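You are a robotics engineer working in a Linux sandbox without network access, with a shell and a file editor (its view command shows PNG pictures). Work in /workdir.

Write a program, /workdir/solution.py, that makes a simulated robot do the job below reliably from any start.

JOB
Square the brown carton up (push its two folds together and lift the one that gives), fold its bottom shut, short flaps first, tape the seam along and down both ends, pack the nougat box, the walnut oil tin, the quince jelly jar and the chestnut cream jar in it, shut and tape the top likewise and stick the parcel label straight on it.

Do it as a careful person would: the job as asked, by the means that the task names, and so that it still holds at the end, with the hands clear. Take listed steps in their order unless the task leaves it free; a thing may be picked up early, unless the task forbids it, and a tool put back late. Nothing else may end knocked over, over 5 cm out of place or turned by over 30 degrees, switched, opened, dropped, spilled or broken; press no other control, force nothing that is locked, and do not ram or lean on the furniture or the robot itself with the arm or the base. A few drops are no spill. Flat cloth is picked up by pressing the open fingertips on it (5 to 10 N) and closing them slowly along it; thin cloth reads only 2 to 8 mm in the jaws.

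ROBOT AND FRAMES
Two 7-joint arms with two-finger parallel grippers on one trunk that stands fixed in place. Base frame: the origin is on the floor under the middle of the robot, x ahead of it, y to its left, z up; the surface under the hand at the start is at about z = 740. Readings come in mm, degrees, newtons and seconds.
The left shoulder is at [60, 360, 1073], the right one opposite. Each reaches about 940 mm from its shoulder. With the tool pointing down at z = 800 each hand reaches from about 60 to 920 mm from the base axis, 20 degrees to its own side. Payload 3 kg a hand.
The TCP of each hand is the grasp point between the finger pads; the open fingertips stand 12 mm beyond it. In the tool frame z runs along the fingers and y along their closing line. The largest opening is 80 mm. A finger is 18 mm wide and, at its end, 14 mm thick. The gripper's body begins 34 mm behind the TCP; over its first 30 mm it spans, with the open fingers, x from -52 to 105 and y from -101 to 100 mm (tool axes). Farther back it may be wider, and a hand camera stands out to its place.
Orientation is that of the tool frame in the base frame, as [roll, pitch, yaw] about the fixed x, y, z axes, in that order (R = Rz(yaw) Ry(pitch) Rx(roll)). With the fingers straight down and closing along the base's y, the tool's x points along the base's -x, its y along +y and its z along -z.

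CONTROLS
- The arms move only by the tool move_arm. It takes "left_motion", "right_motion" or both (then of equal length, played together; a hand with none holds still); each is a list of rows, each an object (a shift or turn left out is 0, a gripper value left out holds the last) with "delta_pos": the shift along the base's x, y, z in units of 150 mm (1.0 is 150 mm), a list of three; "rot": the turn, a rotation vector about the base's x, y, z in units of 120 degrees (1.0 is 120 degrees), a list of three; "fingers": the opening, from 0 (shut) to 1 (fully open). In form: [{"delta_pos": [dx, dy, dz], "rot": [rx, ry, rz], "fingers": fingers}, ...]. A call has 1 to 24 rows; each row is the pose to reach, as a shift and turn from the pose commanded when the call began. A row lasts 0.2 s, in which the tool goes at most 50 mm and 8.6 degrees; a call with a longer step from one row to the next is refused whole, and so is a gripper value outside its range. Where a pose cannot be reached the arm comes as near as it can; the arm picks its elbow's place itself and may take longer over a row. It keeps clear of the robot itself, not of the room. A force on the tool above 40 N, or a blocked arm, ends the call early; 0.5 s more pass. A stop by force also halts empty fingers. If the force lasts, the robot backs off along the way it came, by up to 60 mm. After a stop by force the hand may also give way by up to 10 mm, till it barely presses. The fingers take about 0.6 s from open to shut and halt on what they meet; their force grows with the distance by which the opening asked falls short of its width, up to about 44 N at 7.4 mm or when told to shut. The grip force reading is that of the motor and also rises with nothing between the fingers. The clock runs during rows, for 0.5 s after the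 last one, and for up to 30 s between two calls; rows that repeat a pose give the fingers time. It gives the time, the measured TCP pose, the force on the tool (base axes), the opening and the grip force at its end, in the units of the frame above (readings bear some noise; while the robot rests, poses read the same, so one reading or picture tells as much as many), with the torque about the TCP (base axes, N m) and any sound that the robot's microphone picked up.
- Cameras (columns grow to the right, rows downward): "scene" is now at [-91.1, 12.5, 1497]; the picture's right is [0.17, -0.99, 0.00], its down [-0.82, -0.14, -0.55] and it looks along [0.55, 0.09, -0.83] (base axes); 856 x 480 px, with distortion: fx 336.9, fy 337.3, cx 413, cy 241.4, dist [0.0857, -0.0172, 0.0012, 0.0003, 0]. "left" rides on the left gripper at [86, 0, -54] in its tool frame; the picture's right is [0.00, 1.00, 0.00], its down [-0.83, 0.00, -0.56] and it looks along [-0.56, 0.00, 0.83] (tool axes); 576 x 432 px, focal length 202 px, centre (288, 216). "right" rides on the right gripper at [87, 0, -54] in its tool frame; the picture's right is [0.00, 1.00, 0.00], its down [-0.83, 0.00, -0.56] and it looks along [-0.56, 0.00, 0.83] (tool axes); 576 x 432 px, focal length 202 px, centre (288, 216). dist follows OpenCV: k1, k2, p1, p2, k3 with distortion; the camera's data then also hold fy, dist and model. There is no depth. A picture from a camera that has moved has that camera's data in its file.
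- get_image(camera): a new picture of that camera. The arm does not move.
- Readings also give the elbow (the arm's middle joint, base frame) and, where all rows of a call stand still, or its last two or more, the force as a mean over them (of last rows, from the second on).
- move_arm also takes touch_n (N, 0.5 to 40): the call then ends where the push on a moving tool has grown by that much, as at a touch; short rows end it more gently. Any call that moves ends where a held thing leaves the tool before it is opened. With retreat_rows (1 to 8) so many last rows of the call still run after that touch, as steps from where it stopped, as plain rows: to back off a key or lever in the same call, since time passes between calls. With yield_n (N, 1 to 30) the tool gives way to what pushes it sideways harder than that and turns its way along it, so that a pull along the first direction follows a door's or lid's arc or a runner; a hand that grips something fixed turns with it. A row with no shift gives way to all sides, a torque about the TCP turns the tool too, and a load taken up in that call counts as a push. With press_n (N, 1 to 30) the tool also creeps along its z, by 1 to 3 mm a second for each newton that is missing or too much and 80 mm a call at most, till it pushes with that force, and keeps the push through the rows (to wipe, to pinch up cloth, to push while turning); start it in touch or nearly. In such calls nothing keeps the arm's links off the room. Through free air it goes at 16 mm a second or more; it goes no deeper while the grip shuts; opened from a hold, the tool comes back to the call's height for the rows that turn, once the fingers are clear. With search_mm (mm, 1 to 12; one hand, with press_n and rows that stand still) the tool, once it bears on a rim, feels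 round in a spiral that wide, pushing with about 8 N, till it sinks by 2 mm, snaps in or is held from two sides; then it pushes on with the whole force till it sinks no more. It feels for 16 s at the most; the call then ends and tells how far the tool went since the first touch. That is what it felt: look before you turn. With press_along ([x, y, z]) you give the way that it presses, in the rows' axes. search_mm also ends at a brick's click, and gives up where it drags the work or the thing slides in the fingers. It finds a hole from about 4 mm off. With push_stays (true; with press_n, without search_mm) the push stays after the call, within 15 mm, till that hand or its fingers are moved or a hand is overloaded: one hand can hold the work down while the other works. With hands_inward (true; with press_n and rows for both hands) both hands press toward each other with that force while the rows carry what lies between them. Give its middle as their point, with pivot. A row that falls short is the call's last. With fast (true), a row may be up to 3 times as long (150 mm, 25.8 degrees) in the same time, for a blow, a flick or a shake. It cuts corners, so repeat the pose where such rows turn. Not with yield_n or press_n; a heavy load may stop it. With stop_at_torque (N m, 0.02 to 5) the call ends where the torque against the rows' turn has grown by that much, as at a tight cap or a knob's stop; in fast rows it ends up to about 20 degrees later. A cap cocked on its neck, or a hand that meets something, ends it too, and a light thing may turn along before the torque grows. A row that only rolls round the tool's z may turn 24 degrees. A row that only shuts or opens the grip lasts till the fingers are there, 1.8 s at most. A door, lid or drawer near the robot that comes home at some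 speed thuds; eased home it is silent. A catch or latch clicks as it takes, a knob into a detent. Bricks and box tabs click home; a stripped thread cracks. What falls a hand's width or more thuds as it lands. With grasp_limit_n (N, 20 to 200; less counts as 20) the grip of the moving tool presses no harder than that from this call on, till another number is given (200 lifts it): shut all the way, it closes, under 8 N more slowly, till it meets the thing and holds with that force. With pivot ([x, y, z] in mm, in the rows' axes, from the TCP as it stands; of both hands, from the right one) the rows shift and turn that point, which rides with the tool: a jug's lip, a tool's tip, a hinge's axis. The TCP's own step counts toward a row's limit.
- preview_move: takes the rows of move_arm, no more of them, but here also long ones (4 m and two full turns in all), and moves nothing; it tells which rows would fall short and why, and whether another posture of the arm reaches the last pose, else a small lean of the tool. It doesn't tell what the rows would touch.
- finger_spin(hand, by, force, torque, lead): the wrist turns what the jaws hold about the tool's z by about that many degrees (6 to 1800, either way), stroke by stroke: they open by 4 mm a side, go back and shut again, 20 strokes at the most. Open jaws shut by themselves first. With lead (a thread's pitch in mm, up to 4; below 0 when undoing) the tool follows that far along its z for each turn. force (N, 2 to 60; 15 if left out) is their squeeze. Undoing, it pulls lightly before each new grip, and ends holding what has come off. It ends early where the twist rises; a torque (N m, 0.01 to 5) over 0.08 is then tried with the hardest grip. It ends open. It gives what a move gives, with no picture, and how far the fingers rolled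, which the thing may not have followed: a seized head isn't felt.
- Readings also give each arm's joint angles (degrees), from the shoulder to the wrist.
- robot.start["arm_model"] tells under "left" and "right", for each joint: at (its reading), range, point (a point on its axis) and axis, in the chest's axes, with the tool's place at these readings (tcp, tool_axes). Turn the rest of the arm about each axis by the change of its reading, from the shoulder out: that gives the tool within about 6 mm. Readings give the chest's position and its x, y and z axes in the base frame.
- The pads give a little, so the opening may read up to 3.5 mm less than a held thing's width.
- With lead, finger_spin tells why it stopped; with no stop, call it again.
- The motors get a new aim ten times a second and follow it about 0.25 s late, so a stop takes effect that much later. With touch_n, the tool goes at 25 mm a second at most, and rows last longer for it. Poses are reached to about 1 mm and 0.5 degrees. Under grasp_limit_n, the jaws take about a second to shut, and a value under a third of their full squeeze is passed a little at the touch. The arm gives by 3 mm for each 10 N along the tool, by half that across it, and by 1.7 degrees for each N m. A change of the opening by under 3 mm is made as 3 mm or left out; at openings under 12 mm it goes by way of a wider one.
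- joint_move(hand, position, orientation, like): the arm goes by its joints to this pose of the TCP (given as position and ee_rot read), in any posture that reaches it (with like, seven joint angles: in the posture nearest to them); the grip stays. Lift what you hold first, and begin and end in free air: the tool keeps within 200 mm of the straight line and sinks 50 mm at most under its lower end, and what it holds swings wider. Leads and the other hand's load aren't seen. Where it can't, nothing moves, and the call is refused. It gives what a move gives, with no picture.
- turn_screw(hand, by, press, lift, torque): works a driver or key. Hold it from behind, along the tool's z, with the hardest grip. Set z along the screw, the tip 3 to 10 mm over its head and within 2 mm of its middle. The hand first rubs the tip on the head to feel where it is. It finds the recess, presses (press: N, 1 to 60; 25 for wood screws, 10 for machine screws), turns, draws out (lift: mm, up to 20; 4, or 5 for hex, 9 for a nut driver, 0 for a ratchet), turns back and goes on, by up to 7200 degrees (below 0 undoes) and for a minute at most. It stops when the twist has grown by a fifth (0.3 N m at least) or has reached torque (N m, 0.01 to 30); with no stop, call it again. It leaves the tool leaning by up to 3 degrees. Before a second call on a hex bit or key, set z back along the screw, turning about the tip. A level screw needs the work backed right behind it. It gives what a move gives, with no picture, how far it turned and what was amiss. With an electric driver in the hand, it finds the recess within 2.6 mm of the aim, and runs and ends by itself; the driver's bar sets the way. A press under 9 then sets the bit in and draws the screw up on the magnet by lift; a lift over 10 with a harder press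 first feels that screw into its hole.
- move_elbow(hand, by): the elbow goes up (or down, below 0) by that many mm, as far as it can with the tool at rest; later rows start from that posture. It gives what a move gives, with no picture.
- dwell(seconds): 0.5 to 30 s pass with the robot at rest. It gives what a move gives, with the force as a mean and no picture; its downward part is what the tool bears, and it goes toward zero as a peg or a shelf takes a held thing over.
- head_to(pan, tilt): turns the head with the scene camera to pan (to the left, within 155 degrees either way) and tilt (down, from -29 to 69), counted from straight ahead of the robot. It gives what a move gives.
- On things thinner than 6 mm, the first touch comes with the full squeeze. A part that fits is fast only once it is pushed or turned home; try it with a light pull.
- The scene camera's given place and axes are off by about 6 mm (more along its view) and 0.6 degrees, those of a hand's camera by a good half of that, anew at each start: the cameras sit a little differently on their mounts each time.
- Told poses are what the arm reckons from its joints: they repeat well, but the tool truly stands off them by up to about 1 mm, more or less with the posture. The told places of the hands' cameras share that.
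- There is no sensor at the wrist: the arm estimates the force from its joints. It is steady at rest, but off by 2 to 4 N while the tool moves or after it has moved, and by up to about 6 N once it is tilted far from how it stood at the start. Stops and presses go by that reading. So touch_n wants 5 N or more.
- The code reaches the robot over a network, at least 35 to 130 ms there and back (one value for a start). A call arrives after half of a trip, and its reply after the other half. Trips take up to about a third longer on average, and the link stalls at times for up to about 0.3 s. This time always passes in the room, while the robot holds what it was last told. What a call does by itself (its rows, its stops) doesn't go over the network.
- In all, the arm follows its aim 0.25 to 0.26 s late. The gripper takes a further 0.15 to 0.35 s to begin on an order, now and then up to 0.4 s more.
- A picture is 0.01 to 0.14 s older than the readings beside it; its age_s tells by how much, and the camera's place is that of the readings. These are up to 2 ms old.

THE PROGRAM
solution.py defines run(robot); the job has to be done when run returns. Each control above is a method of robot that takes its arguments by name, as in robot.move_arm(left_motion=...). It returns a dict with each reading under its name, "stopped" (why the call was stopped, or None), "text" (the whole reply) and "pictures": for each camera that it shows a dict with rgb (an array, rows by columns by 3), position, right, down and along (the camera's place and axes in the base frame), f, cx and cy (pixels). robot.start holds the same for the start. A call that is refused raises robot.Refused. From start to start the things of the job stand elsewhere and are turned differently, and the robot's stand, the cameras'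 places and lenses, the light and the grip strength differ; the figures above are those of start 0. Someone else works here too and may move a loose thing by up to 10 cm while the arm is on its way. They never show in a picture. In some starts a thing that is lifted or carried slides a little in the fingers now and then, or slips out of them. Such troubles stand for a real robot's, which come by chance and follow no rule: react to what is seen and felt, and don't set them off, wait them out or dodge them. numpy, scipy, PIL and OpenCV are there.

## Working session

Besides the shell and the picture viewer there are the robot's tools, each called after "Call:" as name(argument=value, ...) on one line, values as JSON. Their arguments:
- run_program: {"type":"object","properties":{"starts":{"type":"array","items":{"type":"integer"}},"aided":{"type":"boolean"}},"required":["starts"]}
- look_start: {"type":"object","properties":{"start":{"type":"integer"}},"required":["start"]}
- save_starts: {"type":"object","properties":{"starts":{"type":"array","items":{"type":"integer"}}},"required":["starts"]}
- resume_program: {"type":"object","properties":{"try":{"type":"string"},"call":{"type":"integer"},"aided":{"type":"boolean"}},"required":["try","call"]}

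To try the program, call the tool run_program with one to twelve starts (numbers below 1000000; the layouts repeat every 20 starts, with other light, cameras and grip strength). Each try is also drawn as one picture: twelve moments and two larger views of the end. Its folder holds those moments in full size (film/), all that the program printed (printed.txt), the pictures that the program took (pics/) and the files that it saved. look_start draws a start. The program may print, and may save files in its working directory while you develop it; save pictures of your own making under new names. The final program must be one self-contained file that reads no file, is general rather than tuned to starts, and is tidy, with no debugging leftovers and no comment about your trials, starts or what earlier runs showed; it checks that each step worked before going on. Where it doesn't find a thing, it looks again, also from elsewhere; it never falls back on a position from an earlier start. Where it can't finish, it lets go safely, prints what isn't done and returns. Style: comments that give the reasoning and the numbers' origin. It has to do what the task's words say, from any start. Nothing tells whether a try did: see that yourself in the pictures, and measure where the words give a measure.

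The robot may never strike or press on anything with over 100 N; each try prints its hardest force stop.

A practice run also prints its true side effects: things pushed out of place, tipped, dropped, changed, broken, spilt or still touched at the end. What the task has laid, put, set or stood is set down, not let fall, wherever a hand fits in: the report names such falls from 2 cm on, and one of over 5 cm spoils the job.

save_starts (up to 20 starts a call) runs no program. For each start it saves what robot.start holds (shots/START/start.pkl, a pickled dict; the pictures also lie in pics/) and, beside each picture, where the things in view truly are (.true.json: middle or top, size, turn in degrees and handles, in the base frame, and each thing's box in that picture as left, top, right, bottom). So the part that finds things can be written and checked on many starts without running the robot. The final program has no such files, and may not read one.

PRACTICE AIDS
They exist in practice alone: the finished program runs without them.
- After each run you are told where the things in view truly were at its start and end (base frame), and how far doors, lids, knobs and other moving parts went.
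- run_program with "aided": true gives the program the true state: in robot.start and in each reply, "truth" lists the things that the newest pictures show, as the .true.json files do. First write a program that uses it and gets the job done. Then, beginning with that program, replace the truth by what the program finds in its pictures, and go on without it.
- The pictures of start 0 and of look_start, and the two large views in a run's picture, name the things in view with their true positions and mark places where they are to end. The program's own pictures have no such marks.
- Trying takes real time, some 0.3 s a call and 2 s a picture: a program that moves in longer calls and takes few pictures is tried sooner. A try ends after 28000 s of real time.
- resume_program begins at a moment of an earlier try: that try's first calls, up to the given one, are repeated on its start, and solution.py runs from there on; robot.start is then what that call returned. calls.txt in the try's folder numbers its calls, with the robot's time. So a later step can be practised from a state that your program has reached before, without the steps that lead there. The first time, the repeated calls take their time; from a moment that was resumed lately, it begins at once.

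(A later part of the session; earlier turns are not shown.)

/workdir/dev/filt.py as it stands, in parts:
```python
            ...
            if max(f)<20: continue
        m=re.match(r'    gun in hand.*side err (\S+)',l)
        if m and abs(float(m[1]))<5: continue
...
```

```bash
cd /workdir && sed -n '/== 5/,$p' runs/095_start25/log.txt | grep -v "check\|spot" | cut -c1-210 | head -44
```

```text
== 5 pack the goods #550 1120s
ACT bend the long flaps bend #550
  plan left (34, False, array([-31., -31.,   0., 140.,   0.,  71., -31.]))
  plan right (34, True, array([-39., -25.,   1., 135.,   0.,  69., -39.]))
  best 5 13
  plan right (26, True, array([ -18.,  -12.,  -14.,  125.,   18.,   66., -131.]))
  plan left (13, False, array([ 63.,  27.,  -3.,  76., -17.,  68.,  67.]))
    bent #566 (89.8, [403.0, -381.0, 792.0], 97.0, 90) f90 r90 b90 l90 / f1 r-17 b-94 l0 L [ 6. -2.  5.] R [ 2.  4. 22.]
  plan left (34, True, array([ 53.,  -2.,  -1., 112.,  -0.,  70.,  52.]))
  plan right (34, True, array([-37., -18.,  -4., 129.,  -1.,  69., -41.]))
  carton [ 464.2 -369.7  -89.4   89.8    0.5    1.5  -47.4   -5.9] 0.78 0.87 ERR [1.7 0.3] -0.4 -0.0 [-0.2  1.2 -0.8 -2.9]
     #580 (89.8, [386.0, -371.0, 792.0], 91.0, 90) f90 r90 b90 l90 / f1 r-3 b-47 l0 L [3. 0. 2.] R [-0. -0.  2.]
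ACT bend the long flaps bend #580
  plan left (34, False, array([-31., -31.,   0., 140.,   0.,  71., -31.]))
  plan right (34, True, array([-35., -25.,  -3., 135.,  -1.,  69., -37.]))
  best 2 23
  plan right (25, True, array([-29., -25.,  11., 135.,   5.,  70., -21.]))
  plan left (23, False, array([ 48.,   5.,   5., 107.,  10.,  56., -41.]))
  #595 STOP stopped in row 21 (left hand): the force on the tool passed its limit at 45 N (the readings are from after the stop); the commanded pose is now the me
TROUBLE bend the long flaps stopped in row 21 (left hand): the force on the tool passed its limit at 45 N (the readings are from after the stop); the commanded pose is now the measured one
  plan left (34, False, array([-31., -31.,   0., 140.,   0.,  71., -31.]))
  plan right (34, True, array([-37., -25.,  -1., 135.,  -0.,  69., -38.]))
  plan right (34, True, array([-40., -17.,  -2., 129.,  -1.,  69., -42.]))
  plan left (34, False, array([ 48.,  -2.,   4., 112.,   0.,  70.,  52.]))
  carton [ 414.9 -392.7  -67.5   90.4   -1.3   -5.6  -47.2   32.7] 0.68 0.79 ERR [0.9 1.6] -0.5 0.6 [-0.6  1.3 -0.8  2.4]
     #611 (89.8, [343.0, -425.0, 793.0], 113.0, 90) f90 r90 b90 l90 / f-1 r30 b-46 l-7 L [3. 0. 3.] R [-1.  0.  2.]
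ACT bend the long flaps bend #611
  plan left (34, False, array([-31., -31.,   0., 140.,   0.,  71., -31.]))
  plan right (34, True, array([-38., -25.,  -0., 135.,  -0.,  69., -38.]))
  best 2 21
  plan right (25, True, array([-27., -25.,   7., 135.,   3.,  70., -44.]))
  plan left (21, False, array([ 65.,   2.,   3., 112.,  -0.,  51.,   1.]))
  #627 STOP stopped in row 22 (left hand): the force on the tool passed its limit at 41 N (the readings are from after the stop); the commanded pose is now the me
TROUBLE bend the long flaps stopped in row 22 (left hand): the force on the tool passed its limit at 41 N (the readings are from after the stop); the commanded pose is now the measured one
  plan right (34, True, array([-38., -25.,   0., 135.,   0.,  69., -38.]))
GAVE UP left hand out of reach, approached as far as the arm can: row 1 (row 1: the arm would meet the other arm; short by 28.0 mm and 0.0 degrees)
```

```bash
cd /workdir && for s in 34 32 24; do echo "=== $s"; grep -m1 -B7 -A12 "STOP" runs/095_start$s/log.txt | grep -v "check\|  plan" | cut -c1-190; grep "^station\|^tape at" runs/095_start$s/log.txt; done; grep -c "left the tool" runs/095*/log.txt | tr '\n' ' '
```

```text
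=== 34
station [ 480. -350.  740.] table [ 575. -250.  740.]
  spot tape gun [ 414.  -577.4    9.9] 0.72 0.97 ERR [ 0.  -1.4] -0.1
  best 1 15
  spot tape gun [ 412.9 -577.2   10.1] 0.53 0.94 ERR [-1.1 -1.2] 0.1
  took tape gun 21.9 39.1 [ 1. -0.  0.]
  #72 STOP stopped in row 8 (right hand): the held thing left the tool; the commanded pose is now the measured one
TROUBLE gun stopped in row 8 (right hand): the held thing left the tool; the commanded pose is now the measured one
  spot tape gun [ 431.9 -642.   -17.9] 0.72 0.99 ERR [ 0.9 -0. ] 0.1 0
  spot tape gun [ 436.8 -679.3  -17.3] 0.45 0.83 ERR [  5.8 -37.3] 0.7 1
  best 1 15
  spot tape gun [ 430.3 -642.5  -17.7] 0.53 0.96 ERR [-0.7 -0.5] 0.3 0
  spot tape gun [ 434.3 -680.8  -17.5] 0.45 0.49 ERR [  3.3 -38.8] 0.5 1
  took tape gun 21.9 38.8 [ 2. -1. -0.]
  spot tape gun [ 439.4 -852.9 -164.9] 0.74 0.91 ERR [ 0.4 -2.9] 0.1 0
  spot tape gun [ 430.5 -821.2 -163.8] 0.41 0.93 ERR [-8.5 28.8] 1.2 1
== 1 square the carton up #99 227s
station [ 480. -350.  740.] table [ 575. -250.  740.]
tape at [ 476.9 -170.   740. ] -60 (array([ 440., -850.,  740.]), 195)
=== 32
  hub [1.7 2.3 0.7] 0.5
    gun in hand: centre err [ 1.4  0.4 -0.5] roller side err 2.1 [-2.  0. -4.]
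  wall 119.0
  top 14.0
  #360 heard: snap, rip
    gun in hand: centre err [ 42.1 -15.5  -3.2] roller side err -6.8 [  7. -19.  21.]
  #363 heard: snap, thud
  #363 STOP stopped in row 15 (right hand): the held thing left the tool; the commanded pose is now the measured one
TROUBLE gun stopped in row 15 (right hand): the held thing left the tool; the commanded pose is now the measured one
    tape right [-2. -0.  0. 46.] 1.0
    tape scene [-1. -1. 19. 68.] 1.0
    tape left [-1. -1. 17. 68.] 1.0
    tape right [-2. -1.  0. 69.] 1.0
station [ 500. -240.  740.] table [ 550. -105.  740.]
tape at [ 493.3 -170.   740. ] -60 (array([ 440., -720.,  740.]), 170)
=== 24
  spot tape gun [ 431.5 -754.3 -168.3] 0.77 0.82 ERR [0.5 1.7] -1.3
  best 18 7
  spot tape gun [ 432.5 -756.1 -167. ] 0.74 0.59 ERR [ 1.5 -0.1] 0.0
  took tape gun 22.0 21.1 [1. 1. 3.]
  #1130 heard: thud
  #1130 STOP stopped in row 16 (right hand): the held thing left the tool; the commanded pose is now the measured one
TROUBLE gun stopped in row 16 (right hand): the held thing left the tool; the commanded pose is now the measured one
  #1131 heard: thud
  spot tape gun [ 374.4 -837.2   -0.2] 0.19 0.23 ERR [ 36.4 -30.2] -71.2 0
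  spot tape gun [444.5 548.   20.4] 0.19 0.17 ERR [ 106.5 1355. ] -50.6 1
  spot tape gun [305.7 549.2 -19. ] 0.2 0.12 ERR [ -32.3 1356.2] 90.0 0
  spot tape gun [ 435. -170.  126.] 0.2 0.0 ERR [ 97. 637.] 55.0 1
  spot tape gun [ 263.7 -825.1  -89.2] 0.14 0.14 ERR [-74.3 -18.1] 19.8 0
station [ 480. -250.  740.] table [ 560. -150.  740.]
tape at [ 478.6 -170.   740. ] -60 (array([ 440., -750.,  740.]), 195)
station [ 480. -250.  740.] table [ 560. -150.  740.]
tape at [ 484.2 -170.   740. ] -60 (array([ 440., -750.,  740.]), 195)
runs/095_start20/log.txt:0 runs/095_start21/log.txt:0 runs/095_start22/log.txt:0 runs/095_start23/log.txt:0 runs/095_start24/log.txt:2 runs/095_start25/log.txt:0 runs/095_start26/log.txt:0 runs/095_start30/log.txt:0 runs/095_start31/log.txt:0 runs/095_start32/log.txt:2 runs/095_start34/log.txt:12 runs/095_start35/log.txt:2 
```

```bash
cd /workdir && grep -n "STOP\|took tape\|  best\|ACT" runs/095_start34/log.txt | cut -c1-100 | sed -n '4,42p' | tr '\n' '|' | sed 's/stopped in //g; s/(right hand): the held thing left the tool; the commanded[a-z ]*//g'; echo; grep "spot tape" runs/095_start34/log.txt | tail -2;  grep "spot tape" runs/095_start32/log.txt | tail -2; echo; grep -B22 -m1 STOP runs/095_start32/log.txt | grep -v "check\|  plan" | cut -c1-170 | head -14; grep -B3 -A14 "STOP.*held" runs/095_start35/log.txt | grep -v "check\|  plan" | cut -c1-150 | head -14;  grep -B6 -A1 "STOP" runs/095_start22/log.txt | cut -c1-150
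```

```text
42:  best 1 15|46:  took tape gun 21.9 38.8 [ 2. -1. -0.]|50:ACT square the carton up go_on #99|63:ACT square the carton up go_on #121|79:ACT square the carton up go_on #142|96:ACT square the carton up go_on #170|97:  best 2 11|98:  best 1 24|119:ACT fold the short flaps fold_short #191|137:ACT fold the long flaps fold_long #225|157:  best 1 14|159:ACT tape the seam go_on #256|161:  best 1 21|183:ACT tape the seam go_on #278|187:  best 1 14|190:  took tape gun 21.9 39.6 [ 2. -2.  1.]|193:  #293 STOP row 6 |229:ACT tape the seam go_on #336|233:  best 1 14|236:  took tape gun 21.9 39.4 [ 1. -2.  1.]|238:  #352 STOP row 10 |263:  best 1 15|267:  took tape gun 21.9 39.7 [-0. -0.  3.]|269:  #396 STOP row 1 |274:  best 1 15|278:  took tape gun 21.9 39.1 [-1.  0.  0.]|279:  #412 STOP row 4 |284:  best 1 14|288:  took tape gun 21.9 39.2 [ 0. -0.  1.]|302:ACT tape the seam go_on #446|306:  best 1 13|309:  took tape gun 21.9 39.1 [2. 1. 2.]|311:  #461 STOP row 16 |336:  best 3 11|342:  best 3 11|347:  best 3 11|352:  best 3 11|357:  best 3 11|362:  best 3 11|
  spot tape gun [ 622.1 -503.9 -167.7] 0.54 0.76 ERR [2.1 1.1] 0.3 0
  spot tape gun [ 613.1 -481.7 -161.8] 0.41 0.25 ERR [-6.9 23.3] 6.2 1
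  spot tape gun [ 683.2 -486.3  132.4] 0.42 0.31 ERR [-13.8  -6.3] -2.6 0
  spot tape gun [ 717.2 -462.   128.8] 0.43 0.3 ERR [20.2 18. ] -6.2 1

     #325 (90.4, [424.0, -207.0, 866.0], -61.0, 90) f90 r90 b90 l90 / f1 r0 b2 l-0 L [-1. -0. -0.] R [2. 2. 2.]
ACT tape the seam go_on #325
    hold #330 (90.4, [424.0, -207.0, 866.0], -61.0, 90) f90 r90 b90 l90 / f1 r0 b2 l-0 L [-3.  4. 14.] R [1. 1. 2.]
  best 1 14
  spot tape gun [ 411.9 -713.6  169.4] 0.66 0.79 ERR [-0.1  0.4] -0.6
  took tape gun 21.9 23.1 [ 2.  2. -0.]
  hub [0.4 3.7 2.1] 0.54
  hub [1.7 2.3 0.7] 0.5
    gun in hand: centre err [ 1.4  0.4 -0.5] roller side err 2.1 [-2.  0. -4.]
  wall 119.0
  top 14.0
  #360 heard: snap, rip
    gun in hand: centre err [ 42.1 -15.5  -3.2] roller side err -6.8 [  7. -19.  21.]
  #363 heard: snap, thud
  spot nougat box [538.4 268.2  81.4] 0.81 0.83 ERR [-0.6  0.2] 0.4
  took nougat box 43.7 12.0 [ 1. -1. -1.]
  #650 STOP stopped in row 4 (left hand): the held thing left the tool; the commanded pose is now the measured one
TROUBLE pack the nougat box stopped in row 4 (left hand): the held thing left the tool; the commanded pose is now the measured one
  carton [ 493.3 -199.7  -89.6   90.9  -50.5    1.6  -45.8   -3.3] 0.82 0.8 ERR [1.1 0.3] -0.6 1.1 [-1.1  1.3  0.  -0.3]
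     #662 (89.8, [415.0, -201.0, 793.0], 91.0, 90) f90 r90 b90 l90 / f-49 r-3 b-46 l0 L [ 1. -2.  1.] R [1. 1. 0.]
ACT pack the nougat box <lambda> #662
  plan left (34, False, array([-31., -31.,   0., 140.,   0.,  71., -31.]))
  plan right (34, True, array([-31., -25.,  -6., 135.,  -3.,  70., -36.]))
  best 1 12
  plan left (12, False, array([  23.,  -34.,  -19.,  143.,  -21.,   63., -123.]))
  spot nougat box [452.9 354.4  41. ] 0.84 0.99 ERR [-1.1  0.4] 0.0
  MOVED #571 nougat box [454.0, 354.0, 757.0] [407.0, 381.0, 757.0]
  #571 STOP stopped in row 6 (left hand): the force on the tool passed its limit at 40 N (the readings are from after the stop); the commanded pose is
TROUBLE pack the nougat box stopped in row 6 (left hand): the force on the tool passed its limit at 40 N (the readings are from after the stop); the c
```

View /workdir/runs/095_start34/film.png

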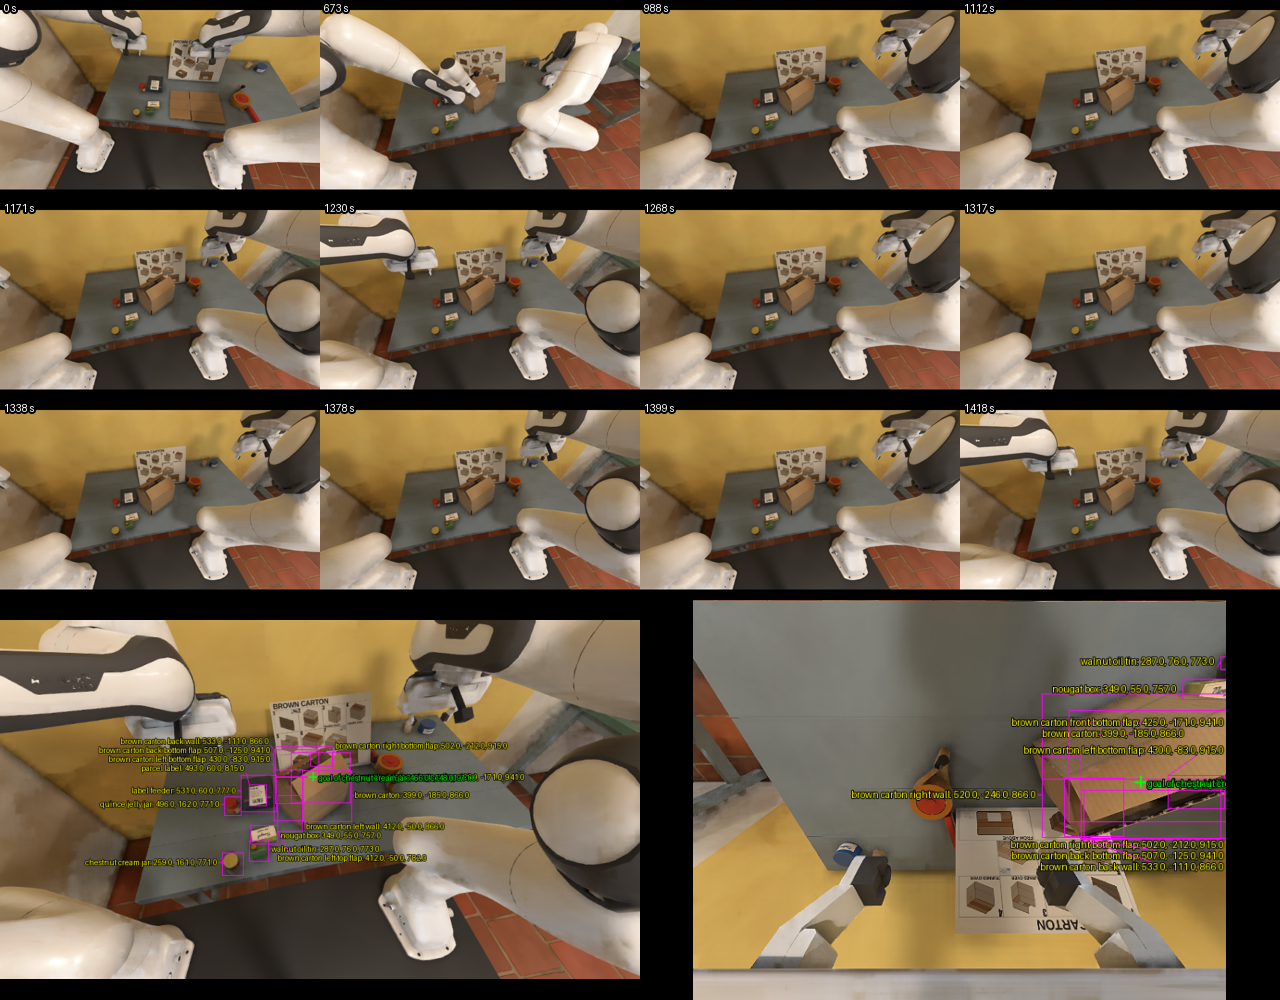

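```bash
cd /workdir && for d in runs/095*; do echo -n "${d#runs/095_}: "; grep "took tape" $d/log.txt | awk '{printf "%s ",$5}'; grep "^  top\|^  wall" $d/log.txt | awk '{printf "%s%s ",substr($1,1,1),$2}'; grep "gun in hand" $d/log.txt | sed 's/.*side err //' | awk '{printf "%s ",$1}'; echo; done; sed -n '/== 3/,/STOP/p' runs/095_start32/log.txt | grep -v "check\|  plan\|shift\|  best\|  spot" | cut -c1-150
```

```text
start20: 32.0 32.1 32.5 32.3 31.8 32.3 w120.5 t9.5 w119.0 t9.5 w117.5 t6.5 w119.0 t8.0 5.0 3.5 1.4 2.1 1.4 1.8 0.9 1.8 
start21: 21.9 22.0 21.5 21.9 22.0 22.6 22.4 w120.5 t8.0 w122.0 t8.0 w122.0 t9.5 w116.0 t9.5 2.1 0.9 2.9 2.1 2.9 2.7 4.5 4.6 
start22: 43.3 43.2 43.7 43.1 42.7 w117.5 t9.5 w119.0 t8.0 w120.5 t9.5 w122.0 t8.0 -0.3 -0.5 1.2 -0.3 -1.3 0.5 -3.6 -1.4 
start23: 30.0 29.9 29.6 29.7 29.7 29.5 w120.5 t8.0 w122.0 t8.0 w120.5 t8.0 w122.0 t9.5 0.7 -2.3 1.1 0.6 0.6 -0.8 1.9 1.9 
start24: 21.2 21.3 20.4 21.5 21.0 21.1 w117.5 t8.0 w118 t9.5 w118 t9.5 w117.5 t11.0 -3.2 -1.6 -1.4 1.6 -0.9 0.4 -1.4 1.7 
start25: 36.9 36.7 36.2 w119.0 t8.0 w117.5 t8.0 2.7 -0.8 2.9 4.4 
start26: 29.0 28.8 29.1 29.4 28.7 28.9 w120.5 t9.5 w122.0 t9.5 w117.5 t9.5 w117.5 t11.0 -1.1 1.5 -0.8 0.0 -0.6 -1.0 0.1 2.0 
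start30: 22.5 23.2 23.7 22.9 22.8 w117.5 t9.5 w122.0 t11.0 w118 t9.5 w120.5 t8.0 1.1 0.2 -1.5 0.5 -2.4 -1.4 -0.8 -0.7 
start31: 31.3 31.5 31.3 30.9 31.1 31.1 w119.0 t8.0 w120.5 t8.0 w120.5 t8.0 w120.5 t9.5 -3.0 -1.6 -2.5 -3.0 -1.4 -2.8 -3.3 -3.7 
start32: 23.0 23.2 23.1 w119.0 t15.5 w119.0 t14.0 2.6 16.0 2.1 -6.8 
start34: 39.1 38.8 39.6 39.4 39.7 39.1 39.2 39.1 
start35: 34.6 35.1 35.1 35.2 34.7 w119.0 t6.5 w123.5 t8.0 w119.0 t8.0 w120.5 t6.5 0.6 1.2 1.8 -0.0 -1.3 -3.0 0.4 -1.4 
== 3 tape the bottom #235 538s
tape at [ 493.3 -170.   740. ] -60 (array([ 440., -720.,  740.]), 170)
ACT tape the seam go_on #236
  stroke [ 493.3 -234.9  740. ] -101.21633956447974 41.21633956447974 78.78366043552023
  carton [ 493.6 -172.2  -60.4   90.6   48.5   88.6   44.2   86.3] 0.93 0.82 ERR [ 1.1 -1.9] -0.4 0.4 [-0.3  1.6  0.3 -0.3]
     #258 (90.2, [426.0, -209.0, 866.0], -60.0, 90) f49 r87 b44 l87 / f1 r-0 b2 l0 L [-2.  0.  1.] R [ 1.  0. -0.]
ACT tape the seam go_on #258
    hold #263 (89.9, [427.0, -208.0, 866.0], -60.0, 90) f89 r90 b88 l90 / f1 r-0 b2 l0 L [-2.  1. 16.] R [1. 1. 1.]
  took tape gun 21.9 23.2 [3. 1. 1.]
  hub [0.7 4.2 2.4] 0.54
  hub [2.  2.6 0.9] 0.53
    gun in hand: centre err [ 2.1  0.2 -0.6] roller side err 2.6 [-2. -0. -6.]
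  wall 119.0
  top 15.5
    gun in hand: centre err [-3.5 28.5  1.3] roller side err 16.0 [  7. -11.  -5.]
  #294 heard: snap
    tape right [-2. -1.  0. 49.] 1.0
    tape scene [-2. -2. -1. 65.] 1.0
    tape left [-2. -1. -0. 71.] 1.0
    tape right [-3. -2. -1. 70.] 1.0
  carton [ 491.7 -171.1  -61.4   90.8   90.    90.    90.    90. ] 0.88 0.86 ERR [ 0.7 -1.4] -0.4 0.4 [0. 0. 0. 0.]
     #325 (90.4, [424.0, -207.0, 866.0], -61.0, 90) f90 r90 b90 l90 / f1 r0 b2 l-0 L [-1. -0. -0.] R [2. 2. 2.]
ACT tape the seam go_on #325
    hold #330 (90.4, [424.0, -207.0, 866.0], -61.0, 90) f90 r90 b90 l90 / f1 r0 b2 l-0 L [-3.  4. 14.] R [1. 1. 2.]
  took tape gun 21.9 23.1 [ 2.  2. -0.]
  hub [0.4 3.7 2.1] 0.54
  hub [1.7 2.3 0.7] 0.5
    gun in hand: centre err [ 1.4  0.4 -0.5] roller side err 2.1 [-2.  0. -4.]
  wall 119.0
  top 14.0
  #360 heard: snap, rip
    gun in hand: centre err [ 42.1 -15.5  -3.2] roller side err -6.8 [  7. -19.  21.]
  #363 heard: snap, thud
  #363 STOP stopped in row 15 (right hand): the held thing left the tool; the commanded pose is now the measured one
```

```bash
cd /workdir; ls; wc -l src/*.py; cat src/a_motion.py
```

```text
__pycache__
dev
pics
runs
shots
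solution.py
src
start0
v
   465 src/a_motion.py
   219 src/b_sight.py
   298 src/c_things.py
   924 src/d_job.py
    13 src/e_run.py
  1919 total
"""Makes up a carton, packs it, tapes it shut and labels it.

The flat carton is dragged to a free place, squared up and stood on its top flaps. Its bottom, now uppermost, is
folded and taped; it is turned over, packed, folded and taped again, and labelled. After each action the cameras
look at the carton anew, and the next action is chosen from what they see, so a failed one is simply repeated.
Lengths are in mm and angles in degrees, in the robot's base frame unless said otherwise.
"""
from collections import namedtuple
from contextlib import contextmanager, suppress
from itertools import chain, islice, product

import cv2
import numpy as np
from scipy.spatial.transform import Rotation

X, Y, Z = np.eye(3)
HANDS = ('left', 'right')
TABLE = 740.0                    # height of the table top
CLEAR = 1130.0                   # a hand travels at this height: over the open carton (995) and the leaflet (1005)


class Trouble(Exception):
    """A step did not go as planned."""


class Cramped(Trouble):
    """A step was not begun, for want of room or reach."""


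# ---------------------------------------------------------------------------------------------------- geometry
# A pose is a pair (position in mm, rotation matrix) in the base frame.

def vec(*values):
    return np.array(values, float)


def unit(v):
    return np.asarray(v, float) / np.linalg.norm(v)


def turn(axis, degrees):
    return Rotation.from_rotvec(unit(axis) * np.radians(degrees)).as_matrix()


def sind(degrees):
    return np.sin(np.radians(degrees))


def cosd(degrees):
    return np.cos(np.radians(degrees))


def frame(z, x):
    """The rotation with this z axis whose x axis is as near to x as can be."""
    z = unit(z)
    x = unit(x - z * (x @ z))
    return np.column_stack([x, np.cross(z, x), z])


def leaning(camera, towards=X, degrees=0):
    """Fingers down with the camera on the given side, then the wrist tipped towards a direction."""
    return turn(np.cross(Z, towards), degrees) @ frame(-Z, camera)


def place(point, R, spot=(0, 0, 12)):
    """The pose that puts a spot of the hand (tool axes; by default the fingertips' end) on a point."""
    return point - R @ vec(*spot), R


def compose(outer, inner):
    return outer[0] + outer[1] @ inner[0], outer[1] @ inner[1]


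def inverse(pose):
    return -pose[1].T @ pose[0], pose[1].T


def shifted(pose, by):
    return pose[0] + by, pose[1]


def at_height(pose, z):
    return vec(*pose[0][:2], z), pose[1]


def between(a, b, share):
    twist = Rotation.from_matrix(b[1] @ a[1].T).as_rotvec()
    return a[0] + share * (b[0] - a[0]), Rotation.from_rotvec(share * twist).as_matrix() @ a[1]


def subdivide(starts, ways, step, swing):
    """Cuts the hands' ways (equally long lists of poses) into rows of at most step mm and swing degrees."""
    rows, last = {hand: [] for hand in ways}, dict(starts)
    for poses in zip(*ways.values()):
        count = 1
        for hand, pose in zip(ways, poses):
            angle = np.degrees(Rotation.from_matrix(pose[1] @ last[hand][1].T).magnitude())
            count = max(count, np.linalg.norm(pose[0] - last[hand][0]) / step, angle / swing)
        count = int(np.ceil(count))
        for hand, pose in zip(ways, poses):
            rows[hand] += [between(last[hand], pose, k / count) for k in range(1, count + 1)]
            last[hand] = pose
    return rows


def heading(degrees):
    return vec(cosd(degrees), sind(degrees), 0)


def bearing(v):
    return np.degrees(np.arctan2(v[1], v[0]))


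def wrap(degrees, period=360):
    return (degrees + period / 2) % period - period / 2


def distance(a, b):
    return np.linalg.norm(a - b)


def level(point, z=TABLE):
    return vec(point[0], point[1], z)


class Block:
    """A box, given by its middle, its axes (columns) and its size along them."""

    def __init__(self, centre, size, axes=np.eye(3)):
        self.centre, self.axes, self.half = vec(*centre), axes, vec(*size) / 2
        self.foot, self.yaw, self.stance = None, 0, 0

    def put(self, foot, yaw, stance=0):
        """This box, given in a thing's own axes, with that thing standing on the table."""
        block = Block(turn(Z, yaw) @ self.centre + level(foot), 2 * self.half, turn(Z, yaw) @ self.axes)
        block.foot, block.yaw, block.stance = level(foot), yaw, stance
        return block

    def distance(self, points):
        over = np.abs((points - self.centre) @ self.axes) - self.half
        return np.linalg.norm(np.maximum(over, 0), axis=-1) + np.minimum(over.max(-1), 0)

    def points(self, spacing=np.inf):
        """A grid of points that fills the box; by default its corners."""
        steps = [np.linspace(-h, h, int(2 * h / spacing) + 2) for h in self.half]
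        return np.stack(np.meshgrid(*steps, indexing='ij'), -1).reshape(-1, 3) @ self.axes.T + self.centre


def hand_points(opening, spacing=12):
    """The hand's shape in tool axes: fingers, body, the block at its back, the camera and its stalk."""
    parts = [((0, side * (opening / 2 + 7), -11), (18, 14, 46)) for side in (-1, 1)]
    parts += [((0, 0, -70), (40, 202, 72)), ((-36, 0, -63), (32, 60, 36)), ((88, 0, -63), (34, 44, 26)),
              ((45, 0, -75), (50, 20, 20))]
    return np.vstack([Block(centre, size).points(spacing) for centre, size in parts])


def tip(R, opening=0, towards=-Z):
    """The spot at the fingers' end (18 by 14 mm each) that sticks out most in a direction."""
    d = R.T @ towards
    return vec(9, 14 + opening / 2, 0) * np.sign(d) * (np.abs(d) > 0.05) + Z * 12


# ------------------------------------------------------------------------------------------------------ motion

class Arm:
    """Kinematics of one arm, for many postures at once."""

    # Balls along the links, as (joint whose point starts the link, joint that ends it, radius); 7 is the TCP.
    LINKS = ((0, 2, 70), (3, 4, 62), (4, 6, 55), (6, 7, 45))

    def __init__(self, start, hand, things):
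        model, chest = start['arm_model'][hand], vec(*start['chest position'])
        self.at, self.limits = np.radians(model['at']), np.radians(model['range'])
        self.points, self.tcp = np.array(model['point']) + chest, np.array(model['tcp']) + chest
        self.axes = np.array([unit(axis) for axis in model['axis']])
        self.tool, self.things = np.array(model['tool_axes']).T, things
        self.crosses = [np.cross(np.eye(3), axis) for axis in self.axes]
        self.refused = []                                   # postures from which the robot would not go on

    def forward(self, q):
        """Joint points followed by the TCP, joint axes and tool rotation for each posture."""
        R, t = np.tile(np.eye(3), (len(q), 1, 1)), np.zeros((len(q), 3))
        points, axes = [], []
        for point, axis, K, angle in zip(self.points, self.axes, self.crosses, (q - self.at).T[..., None, None]):
            points.append(R @ point + t)
            axes.append(R @ axis)
            R = R @ (np.eye(3) + np.sin(angle) * K + (1 - np.cos(angle)) * (K @ K))
            t = points[-1] - R @ point
        return np.stack(points + [R @ self.tcp + t], 1), np.stack(axes, 1), R @ self.tool

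    @staticmethod
    def jacobian(points, axes):
        """Each joint's effect on the tool, with 300 mm counted as one radian."""
        return np.concatenate([np.cross(axes, points[:, 7:] - points[:, :7]) / 300, axes], 2)

    def solve(self, q, pose, rounds):
        """Least joint motion to a pose, which is how the arm itself follows rows. Gives the miss in mm too."""
        for _ in range(rounds + 1):
            points, axes, tool = self.forward(q)
            twist = Rotation.from_matrix(pose[1] @ tool.transpose(0, 2, 1)).as_rotvec()
            error = np.c_[(pose[0] - points[:, 7]) / 300, twist]
            J = self.jacobian(points, axes)
            step = (J @ np.linalg.solve(J.transpose(0, 2, 1) @ J + 1e-4 * np.eye(6), error[..., None]))[..., 0]
            step *= np.minimum(1, 0.4 / (np.abs(step).max(1, keepdims=True) + 1e-9))
            q = np.clip(q + step, *self.limits.T)
        return q, 300 * np.linalg.norm(error, axis=1)

    def balls(self, q):
        """Centres and radii of balls that cover the links and the hand's body."""
        points, _, tool = self.forward(q)
        centres = [points[:, a] + s * (points[:, b] - points[:, a]) * (0.65 if b == 7 else 1)
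                   for a, b, _ in self.LINKS for s in (0, 0.25, 0.5, 0.75, 1)]
        centres += [points[:, 7] + tool @ vec(0, y, -65) for y in (-70, -35, 35, 70)]
        return np.stack(centres, 1), np.r_[np.repeat([r for _, _, r in self.LINKS], 5), [34] * 4]

    def obstacle(self, q):
        """The arm in these postures, as the other arm's obstacle."""
        centres, radii = self.balls(q)
        return [(balls, radii) for balls in centres]

    def ease(self, q, other):
        """How comfortable postures are: in degrees from the nearest joint limit, and in room (3 mm count as one)."""
        margin = np.degrees(np.minimum(q - self.limits[:, 0], self.limits[:, 1] - q))
        lean, roll, elbow = np.degrees(q[:, 1:4].T)         # the elbow stays on top; at 27 degrees it is stretched
        margin[:, 1:4] = np.minimum(margin[:, 1:4] + (0, 0, 3), np.c_[lean + 80, 115 - np.abs(roll), (elbow - 33) / 2])
        margin = np.column_stack([margin] + [np.degrees(np.abs(q - bad).max(1)) - 8 for bad in self.refused])
        agility = np.linalg.svd(self.jacobian(*self.forward(q)[:2]), compute_uv=False)[:, -1]      # 0 where singular
        centres, radii = self.balls(q)
        base = self.points[0]
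        column = np.linalg.norm(centres[:, 8:] - np.minimum(base, base + Z * (centres[:, 8:, 2:] - base[2])), axis=2)
        room = [(column - radii[8:] - 75).min(1),                       # the arm's own base
                (centres[:, :9, 2] - radii[:9]).min(1) - 900,           # elbow and forearm stay high
                (centres[:, 9:16, 2] - radii[9:16]).min(1) - TABLE - 20]
        room += [(thing.distance(centres[:, :14]) - radii[:14]).min(1) for thing in self.things.values()]
        if other is not None:                               # hand against hand is settled by each step's design
            gaps = np.linalg.norm(centres[:, :, None] - other[0], axis=3) - radii[:, None] - other[1]
            room += [gaps[:, :16].min((1, 2)), gaps[:, :, :16].min((1, 2))]
        return np.minimum(margin.min(1), 120 * agility - 4), np.min(room, 0) / 3

    def follow(self, q, rows, others):
        """The least ease (in joints, in room) of each start posture along the rows, and the postures on the way."""
        joints, room, trail = np.full(len(q), np.inf), np.full(len(q), np.inf), []
        for pose, other in zip(rows, others):
            before = q
            q, miss = self.solve(q, pose, 2)
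            jump = np.degrees(np.abs(q - before).max(1))    # large near a singular posture
            margin, gap = self.ease(q, other)
            joints, room = np.minimum.reduce([joints, margin, 40 - 20 * miss, 55 - jump]), np.minimum(room, gap)
            trail.append(q)
        return joints, room, np.stack(trail, 1)

    def postures(self, pose, now):
        """Many different postures that reach a pose."""
        seeds = np.random.default_rng(0).uniform(*self.limits.T, (200, 7))
        seeds[:, :3] *= (0.6, 0.7, 0.7)                     # the arm stays turned to the front, elbow on top
        q, miss = self.solve(np.vstack([now, seeds]), pose, 25)
        q = q[(miss < 0.5) & (np.abs(q[:, 2]) < 1.9)]
        return q[np.unique(np.round(q / 0.2), axis=0, return_index=True)[1]]

    def within(self, pose, reach=740):
        """The pose, drawn in so that the wrist (207 mm behind the TCP) is no farther than that from the shoulder."""
        out = pose[0] - 207 * pose[1][:, 2] - self.points[0]
        excess = np.linalg.norm(out[:2]) - np.sqrt(reach ** 2 - out[2] ** 2)
        return shifted(pose, -unit(level(out, 0)) * max(0, excess))

    def hover(self, pose):
        """The pose at travelling height over a pose."""
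        return self.within(at_height(pose, max(CLEAR, pose[0][2])))


class Rig:
    """Both arms, moved by absolute poses."""

    def __init__(self, robot):
        self.robot, self.reply = robot, robot.start
        self.things = {}                                    # name: Block, for all that stands on the table
        self.arms = {hand: Arm(robot.start, hand, self.things) for hand in HANDS}
        self.aim = {hand: self.pose(hand) for hand in HANDS}          # rows count from the commanded pose

    def pose(self, hand):
        angles = self.reply[hand + '_ee_rot']
        return vec(*self.reply[hand + '_position']), Rotation.from_euler('xyz', angles, degrees=True).as_matrix()

    def force(self, hand):
        return vec(*self.reply[hand + '_ft_force'])

    def width(self, hand):
        return self.reply[hand + '_gripper_width']

    def squeeze(self, hand):
        return self.reply[hand + '_grasp_force']

    def joints(self, hand):
        return np.radians([self.reply[hand + '_joint angles']])

    def call(self, control, **arguments):
        """Calls a control that moves; gives the reason why it ended early, if it did."""
        try:
            self.reply = getattr(self.robot, control)(**arguments)
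        except self.robot.Refused as why:
            note('  refused', str(why)[:150])
            raise Cramped(str(why)) from why
        lines = self.reply['text'].split('\n')
        return self.reply['stopped'] or next((line for line in lines if 'out of reach' in line), None)

    def move(self, step=45, swing=8, fingers=None, **ways):
        """Moves one or both hands through poses (left=, right=: a pose or a list) at step mm per 0.2 s."""
        rows = subdivide(self.aim, {hand: way if isinstance(way, list) else [way] for hand, way in ways.items()},
                         step, swing)
        opening = {} if fingers is None else {'fingers': fingers / 80}
        for first in range(0, len(next(iter(rows.values()))), 24):
            stop = self.call('move_arm', **{hand + '_motion': [
                {'delta_pos': list((p - self.aim[hand][0]) / 150),
                 'rot': list(Rotation.from_matrix(R @ self.aim[hand][1].T).as_rotvec(degrees=True) / 120), **opening}
                for p, R in poses[first:first + 24]] for hand, poses in rows.items()})
            for hand, poses in rows.items():
                self.aim[hand] = self.pose(hand) if stop else poses[first:first + 24][-1]
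                if stop and f'{hand} hand out of reach' in stop:
                    self.arms[hand].refused.append(self.joints(hand))
            if stop:
                raise Trouble(stop)

    def slide(self, hand, by, step=45):
        self.move(step, **{hand: shifted(self.aim[hand], by)})

    def grip(self, hand, opening, newtons=200):
        self.call('move_arm', grasp_limit_n=newtons, **{hand + '_motion': [{'fingers': opening / 80}]})
        return self.width(hand)

    def feel(self, hand, direction, newtons, farthest, stride=1.5):
        """Creeps on until the push has grown by so much; gives the way gone, or None if nothing was met.

        The force reading is only steady at rest, so the hand stops after each stride.
        """
        self.slide(hand, direction * stride)
        rest = self.force(hand)
        for gone in np.arange(2 * stride, farthest + 0.1, stride):
            self.slide(hand, direction * stride)
            if (rest - self.force(hand)) @ direction >= newtons:
                return gone
        return None

    def room(self, way, shape, but=None, also=()):
        """The least distance between a shape (points in tool axes) on a way and the things on the table."""
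        points = np.vstack([shape @ R.T + p for p, R in subdivide({0: way[0]}, {0: way}, 20, 10)[0]])
        blocks = [thing for name, thing in self.things.items() if name != but] + list(also)
        return min((block.distance(points).min() for block in blocks), default=np.inf)

    def rise(self, *hands):
        """Up to the travelling height: straight up at first; higher up the wrist may turn away from its limits."""
        for hand in hands:
            arm, low = self.arms[hand], self.aim[hand]
            if low[0][2] < CLEAR - 5:
                free, R = arm.within(at_height(low, max(low[0][2], 940)), 790), low[1]
                turns = [R, frame(-Z, R[:, 0] + 1e-3 * X)] + [turn(Z, angle) @ R for angle in (25, -25, 60, -60)]
                ways = [subdivide(self.aim, {hand: [free, arm.hover((low[0] + X * ahead, end))]}, 45, 8)[hand]
                        for ahead in (0, 100) for end in turns]
                self.move(**{hand: max(ways, key=lambda way: min(
                    6, arm.follow(self.joints(hand), way, [None] * len(way))[0][0]))})

    def plan(self, hand, rows, others, loaded=False):
        """Ways to begin these rows, best first, as (ease, rows that lead there or None, postures on the way)."""
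        arm, now = self.arms[hand], self.joints(hand)
        q = arm.postures(rows[0], now)
        leads = [None] * len(q)
        up = arm.hover(self.aim[hand])
        middle = between(up, rows[0], 0.5)
        for via in (middle, (middle[0], turn(Z, 180) @ middle[1])):       # the wrist may turn either way round
            lead = subdivide(self.aim, {hand: [up, via, rows[0]]}, 60, 12)[hand]
            joints, room, trail = arm.follow(now, lead, [others[0]] * len(lead))
            if min(joints[0], room[0]) > 0:
                q, leads = np.vstack([q, trail[:, -1]]), leads + [[via, rows[0]]]
        if not len(q):
            return []
        joints, room, trail = arm.follow(q, rows, others)
        ease = np.minimum(joints, room)
        awkward = np.abs(q[:, 2]) + np.abs(q[:, 4]) / 2      # the elbow or wrist is turned out to the side
        by_rows = np.array([lead is not None for lead in leads])          # gentler on a load than a joint move
        score = (np.minimum(joints, 20) + np.minimum(room, 12) - 4 * awkward - np.abs(q - now).sum(1) / 2
                 + by_rows * (12 if loaded else 1))
        return [(ease[k], leads[k], trail[k]) for k in np.argsort(-score) if ease[k] > 0]

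    def rows_for(self, ways):
        """The ways from the travelling height on, cut into rows for planning."""
        ways = {hand: [self.arms[hand].hover(way[0])] + way for hand, way in ways.items()}
        return subdivide({hand: way[0] for hand, way in ways.items()}, ways, 60, 12)

    def standing_by(self, hand, count):
        """The other arm as it stands, as an obstacle for so many rows."""
        partner = HANDS[hand == 'left']
        return self.arms[partner].obstacle(self.joints(partner)) * count

    def choices(self, rows, loaded=False):
        """Each hand's plans for its rows, best first. Of two, the right arm chooses one that suits the left too."""
        hand = max(rows)
        plans = self.plan(hand, rows[hand], self.standing_by(hand, len(rows[hand])), loaded)
        if len(rows) == 1 or not plans:
            return {hand: plans}
        pairs = []
        for plan in plans[:8]:
            left = self.plan('left', rows['left'], self.arms['right'].obstacle(plan[2]))
            pairs.append((min(plan[0], left[0][0] if left else 0), [plan], left))
            if pairs[-1][0] > 5:
                break
        _, right, left = max(pairs, key=lambda pair: pair[0])
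        return {'right': right + plans, 'left': left}

    def ease(self, **ways):
        """How well the hands can follow these ways; 0 if they can't."""
        return min(plans[0][0] if plans else 0 for plans in self.choices(self.rows_for(ways)).values())

    def prepare(self, fingers=None, loaded=False, but=None, **ways):
        """Brings the hands over the start of their ways, in postures from which the whole ways can be followed.

        They must keep clear of all things but the one named.
        """
        self.rise(*ways)
        rows = self.rows_for(ways)
        choices = self.choices(rows, loaded)
        for hand, plans in choices.items():
            note('  plan', hand, *[(round(e), lead is not None, np.degrees(t[0]).round()) for e, lead, t in plans[:1]])
            if not plans:
                raise Cramped(f'the {hand} arm has no posture for this step')
            if self.room(rows[hand], hand_points(self.width(hand) if fingers is None else fingers), but) < 0:
                raise Cramped(f'something is in the way of the {hand} hand')
        for hand, plans in choices.items():
            self.bring(hand, rows[hand][0], plans, loaded)
            if fingers is not None and abs(self.width(hand) - fingers) > 1:
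                self.grip(hand, fingers)

    def bring(self, hand, pose, plans, loaded):
        """Takes a hand to a pose by the first of these plans that the robot accepts."""
        for _, lead, trail in plans[:4] + [plan for plan in plans if plan[1]]:
            if lead:
                return self.move(step=25 if loaded else 45, **{hand: lead})
            if self.swing_to(hand, pose, trail[0]):
                return None
        arm = self.arms[hand]                               # from the posture of rest the joints find their way
        self.swing_to(hand, PARKED[hand], arm.solve(arm.at[None], PARKED[hand], 25)[0][0])
        if not any(self.swing_to(hand, pose, trail[0]) for _, _, trail in plans[:6]):
            raise Trouble(f'the {hand} arm finds no way to this step')

    def swing_to(self, hand, pose, q):
        """By the joints to a posture; False if the robot knows no way there."""
        angles = Rotation.from_matrix(pose[1]).as_euler('xyz', degrees=True)
        try:
            stop = self.call('joint_move', hand=hand, position=list(pose[0]), orientation=list(angles),
                             like=list(np.degrees(q)))
        except Cramped:
            return False
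        self.aim[hand] = self.pose(hand) if stop else pose
        if stop:
            raise Trouble(stop)
        return True

    def park(self, *hands):
        """Out of the way of the other arm and of the head's view."""
        self.rise(*hands)
        for hand in hands:
            if np.linalg.norm(self.aim[hand][0] - PARKED[hand][0]) > 5:
                self.prepare(**{hand: [PARKED[hand]]})


PARKED = {'left': (vec(390, 560, CLEAR), leaning(-X)), 'right': (vec(390, -620, CLEAR), leaning(-X))}
```

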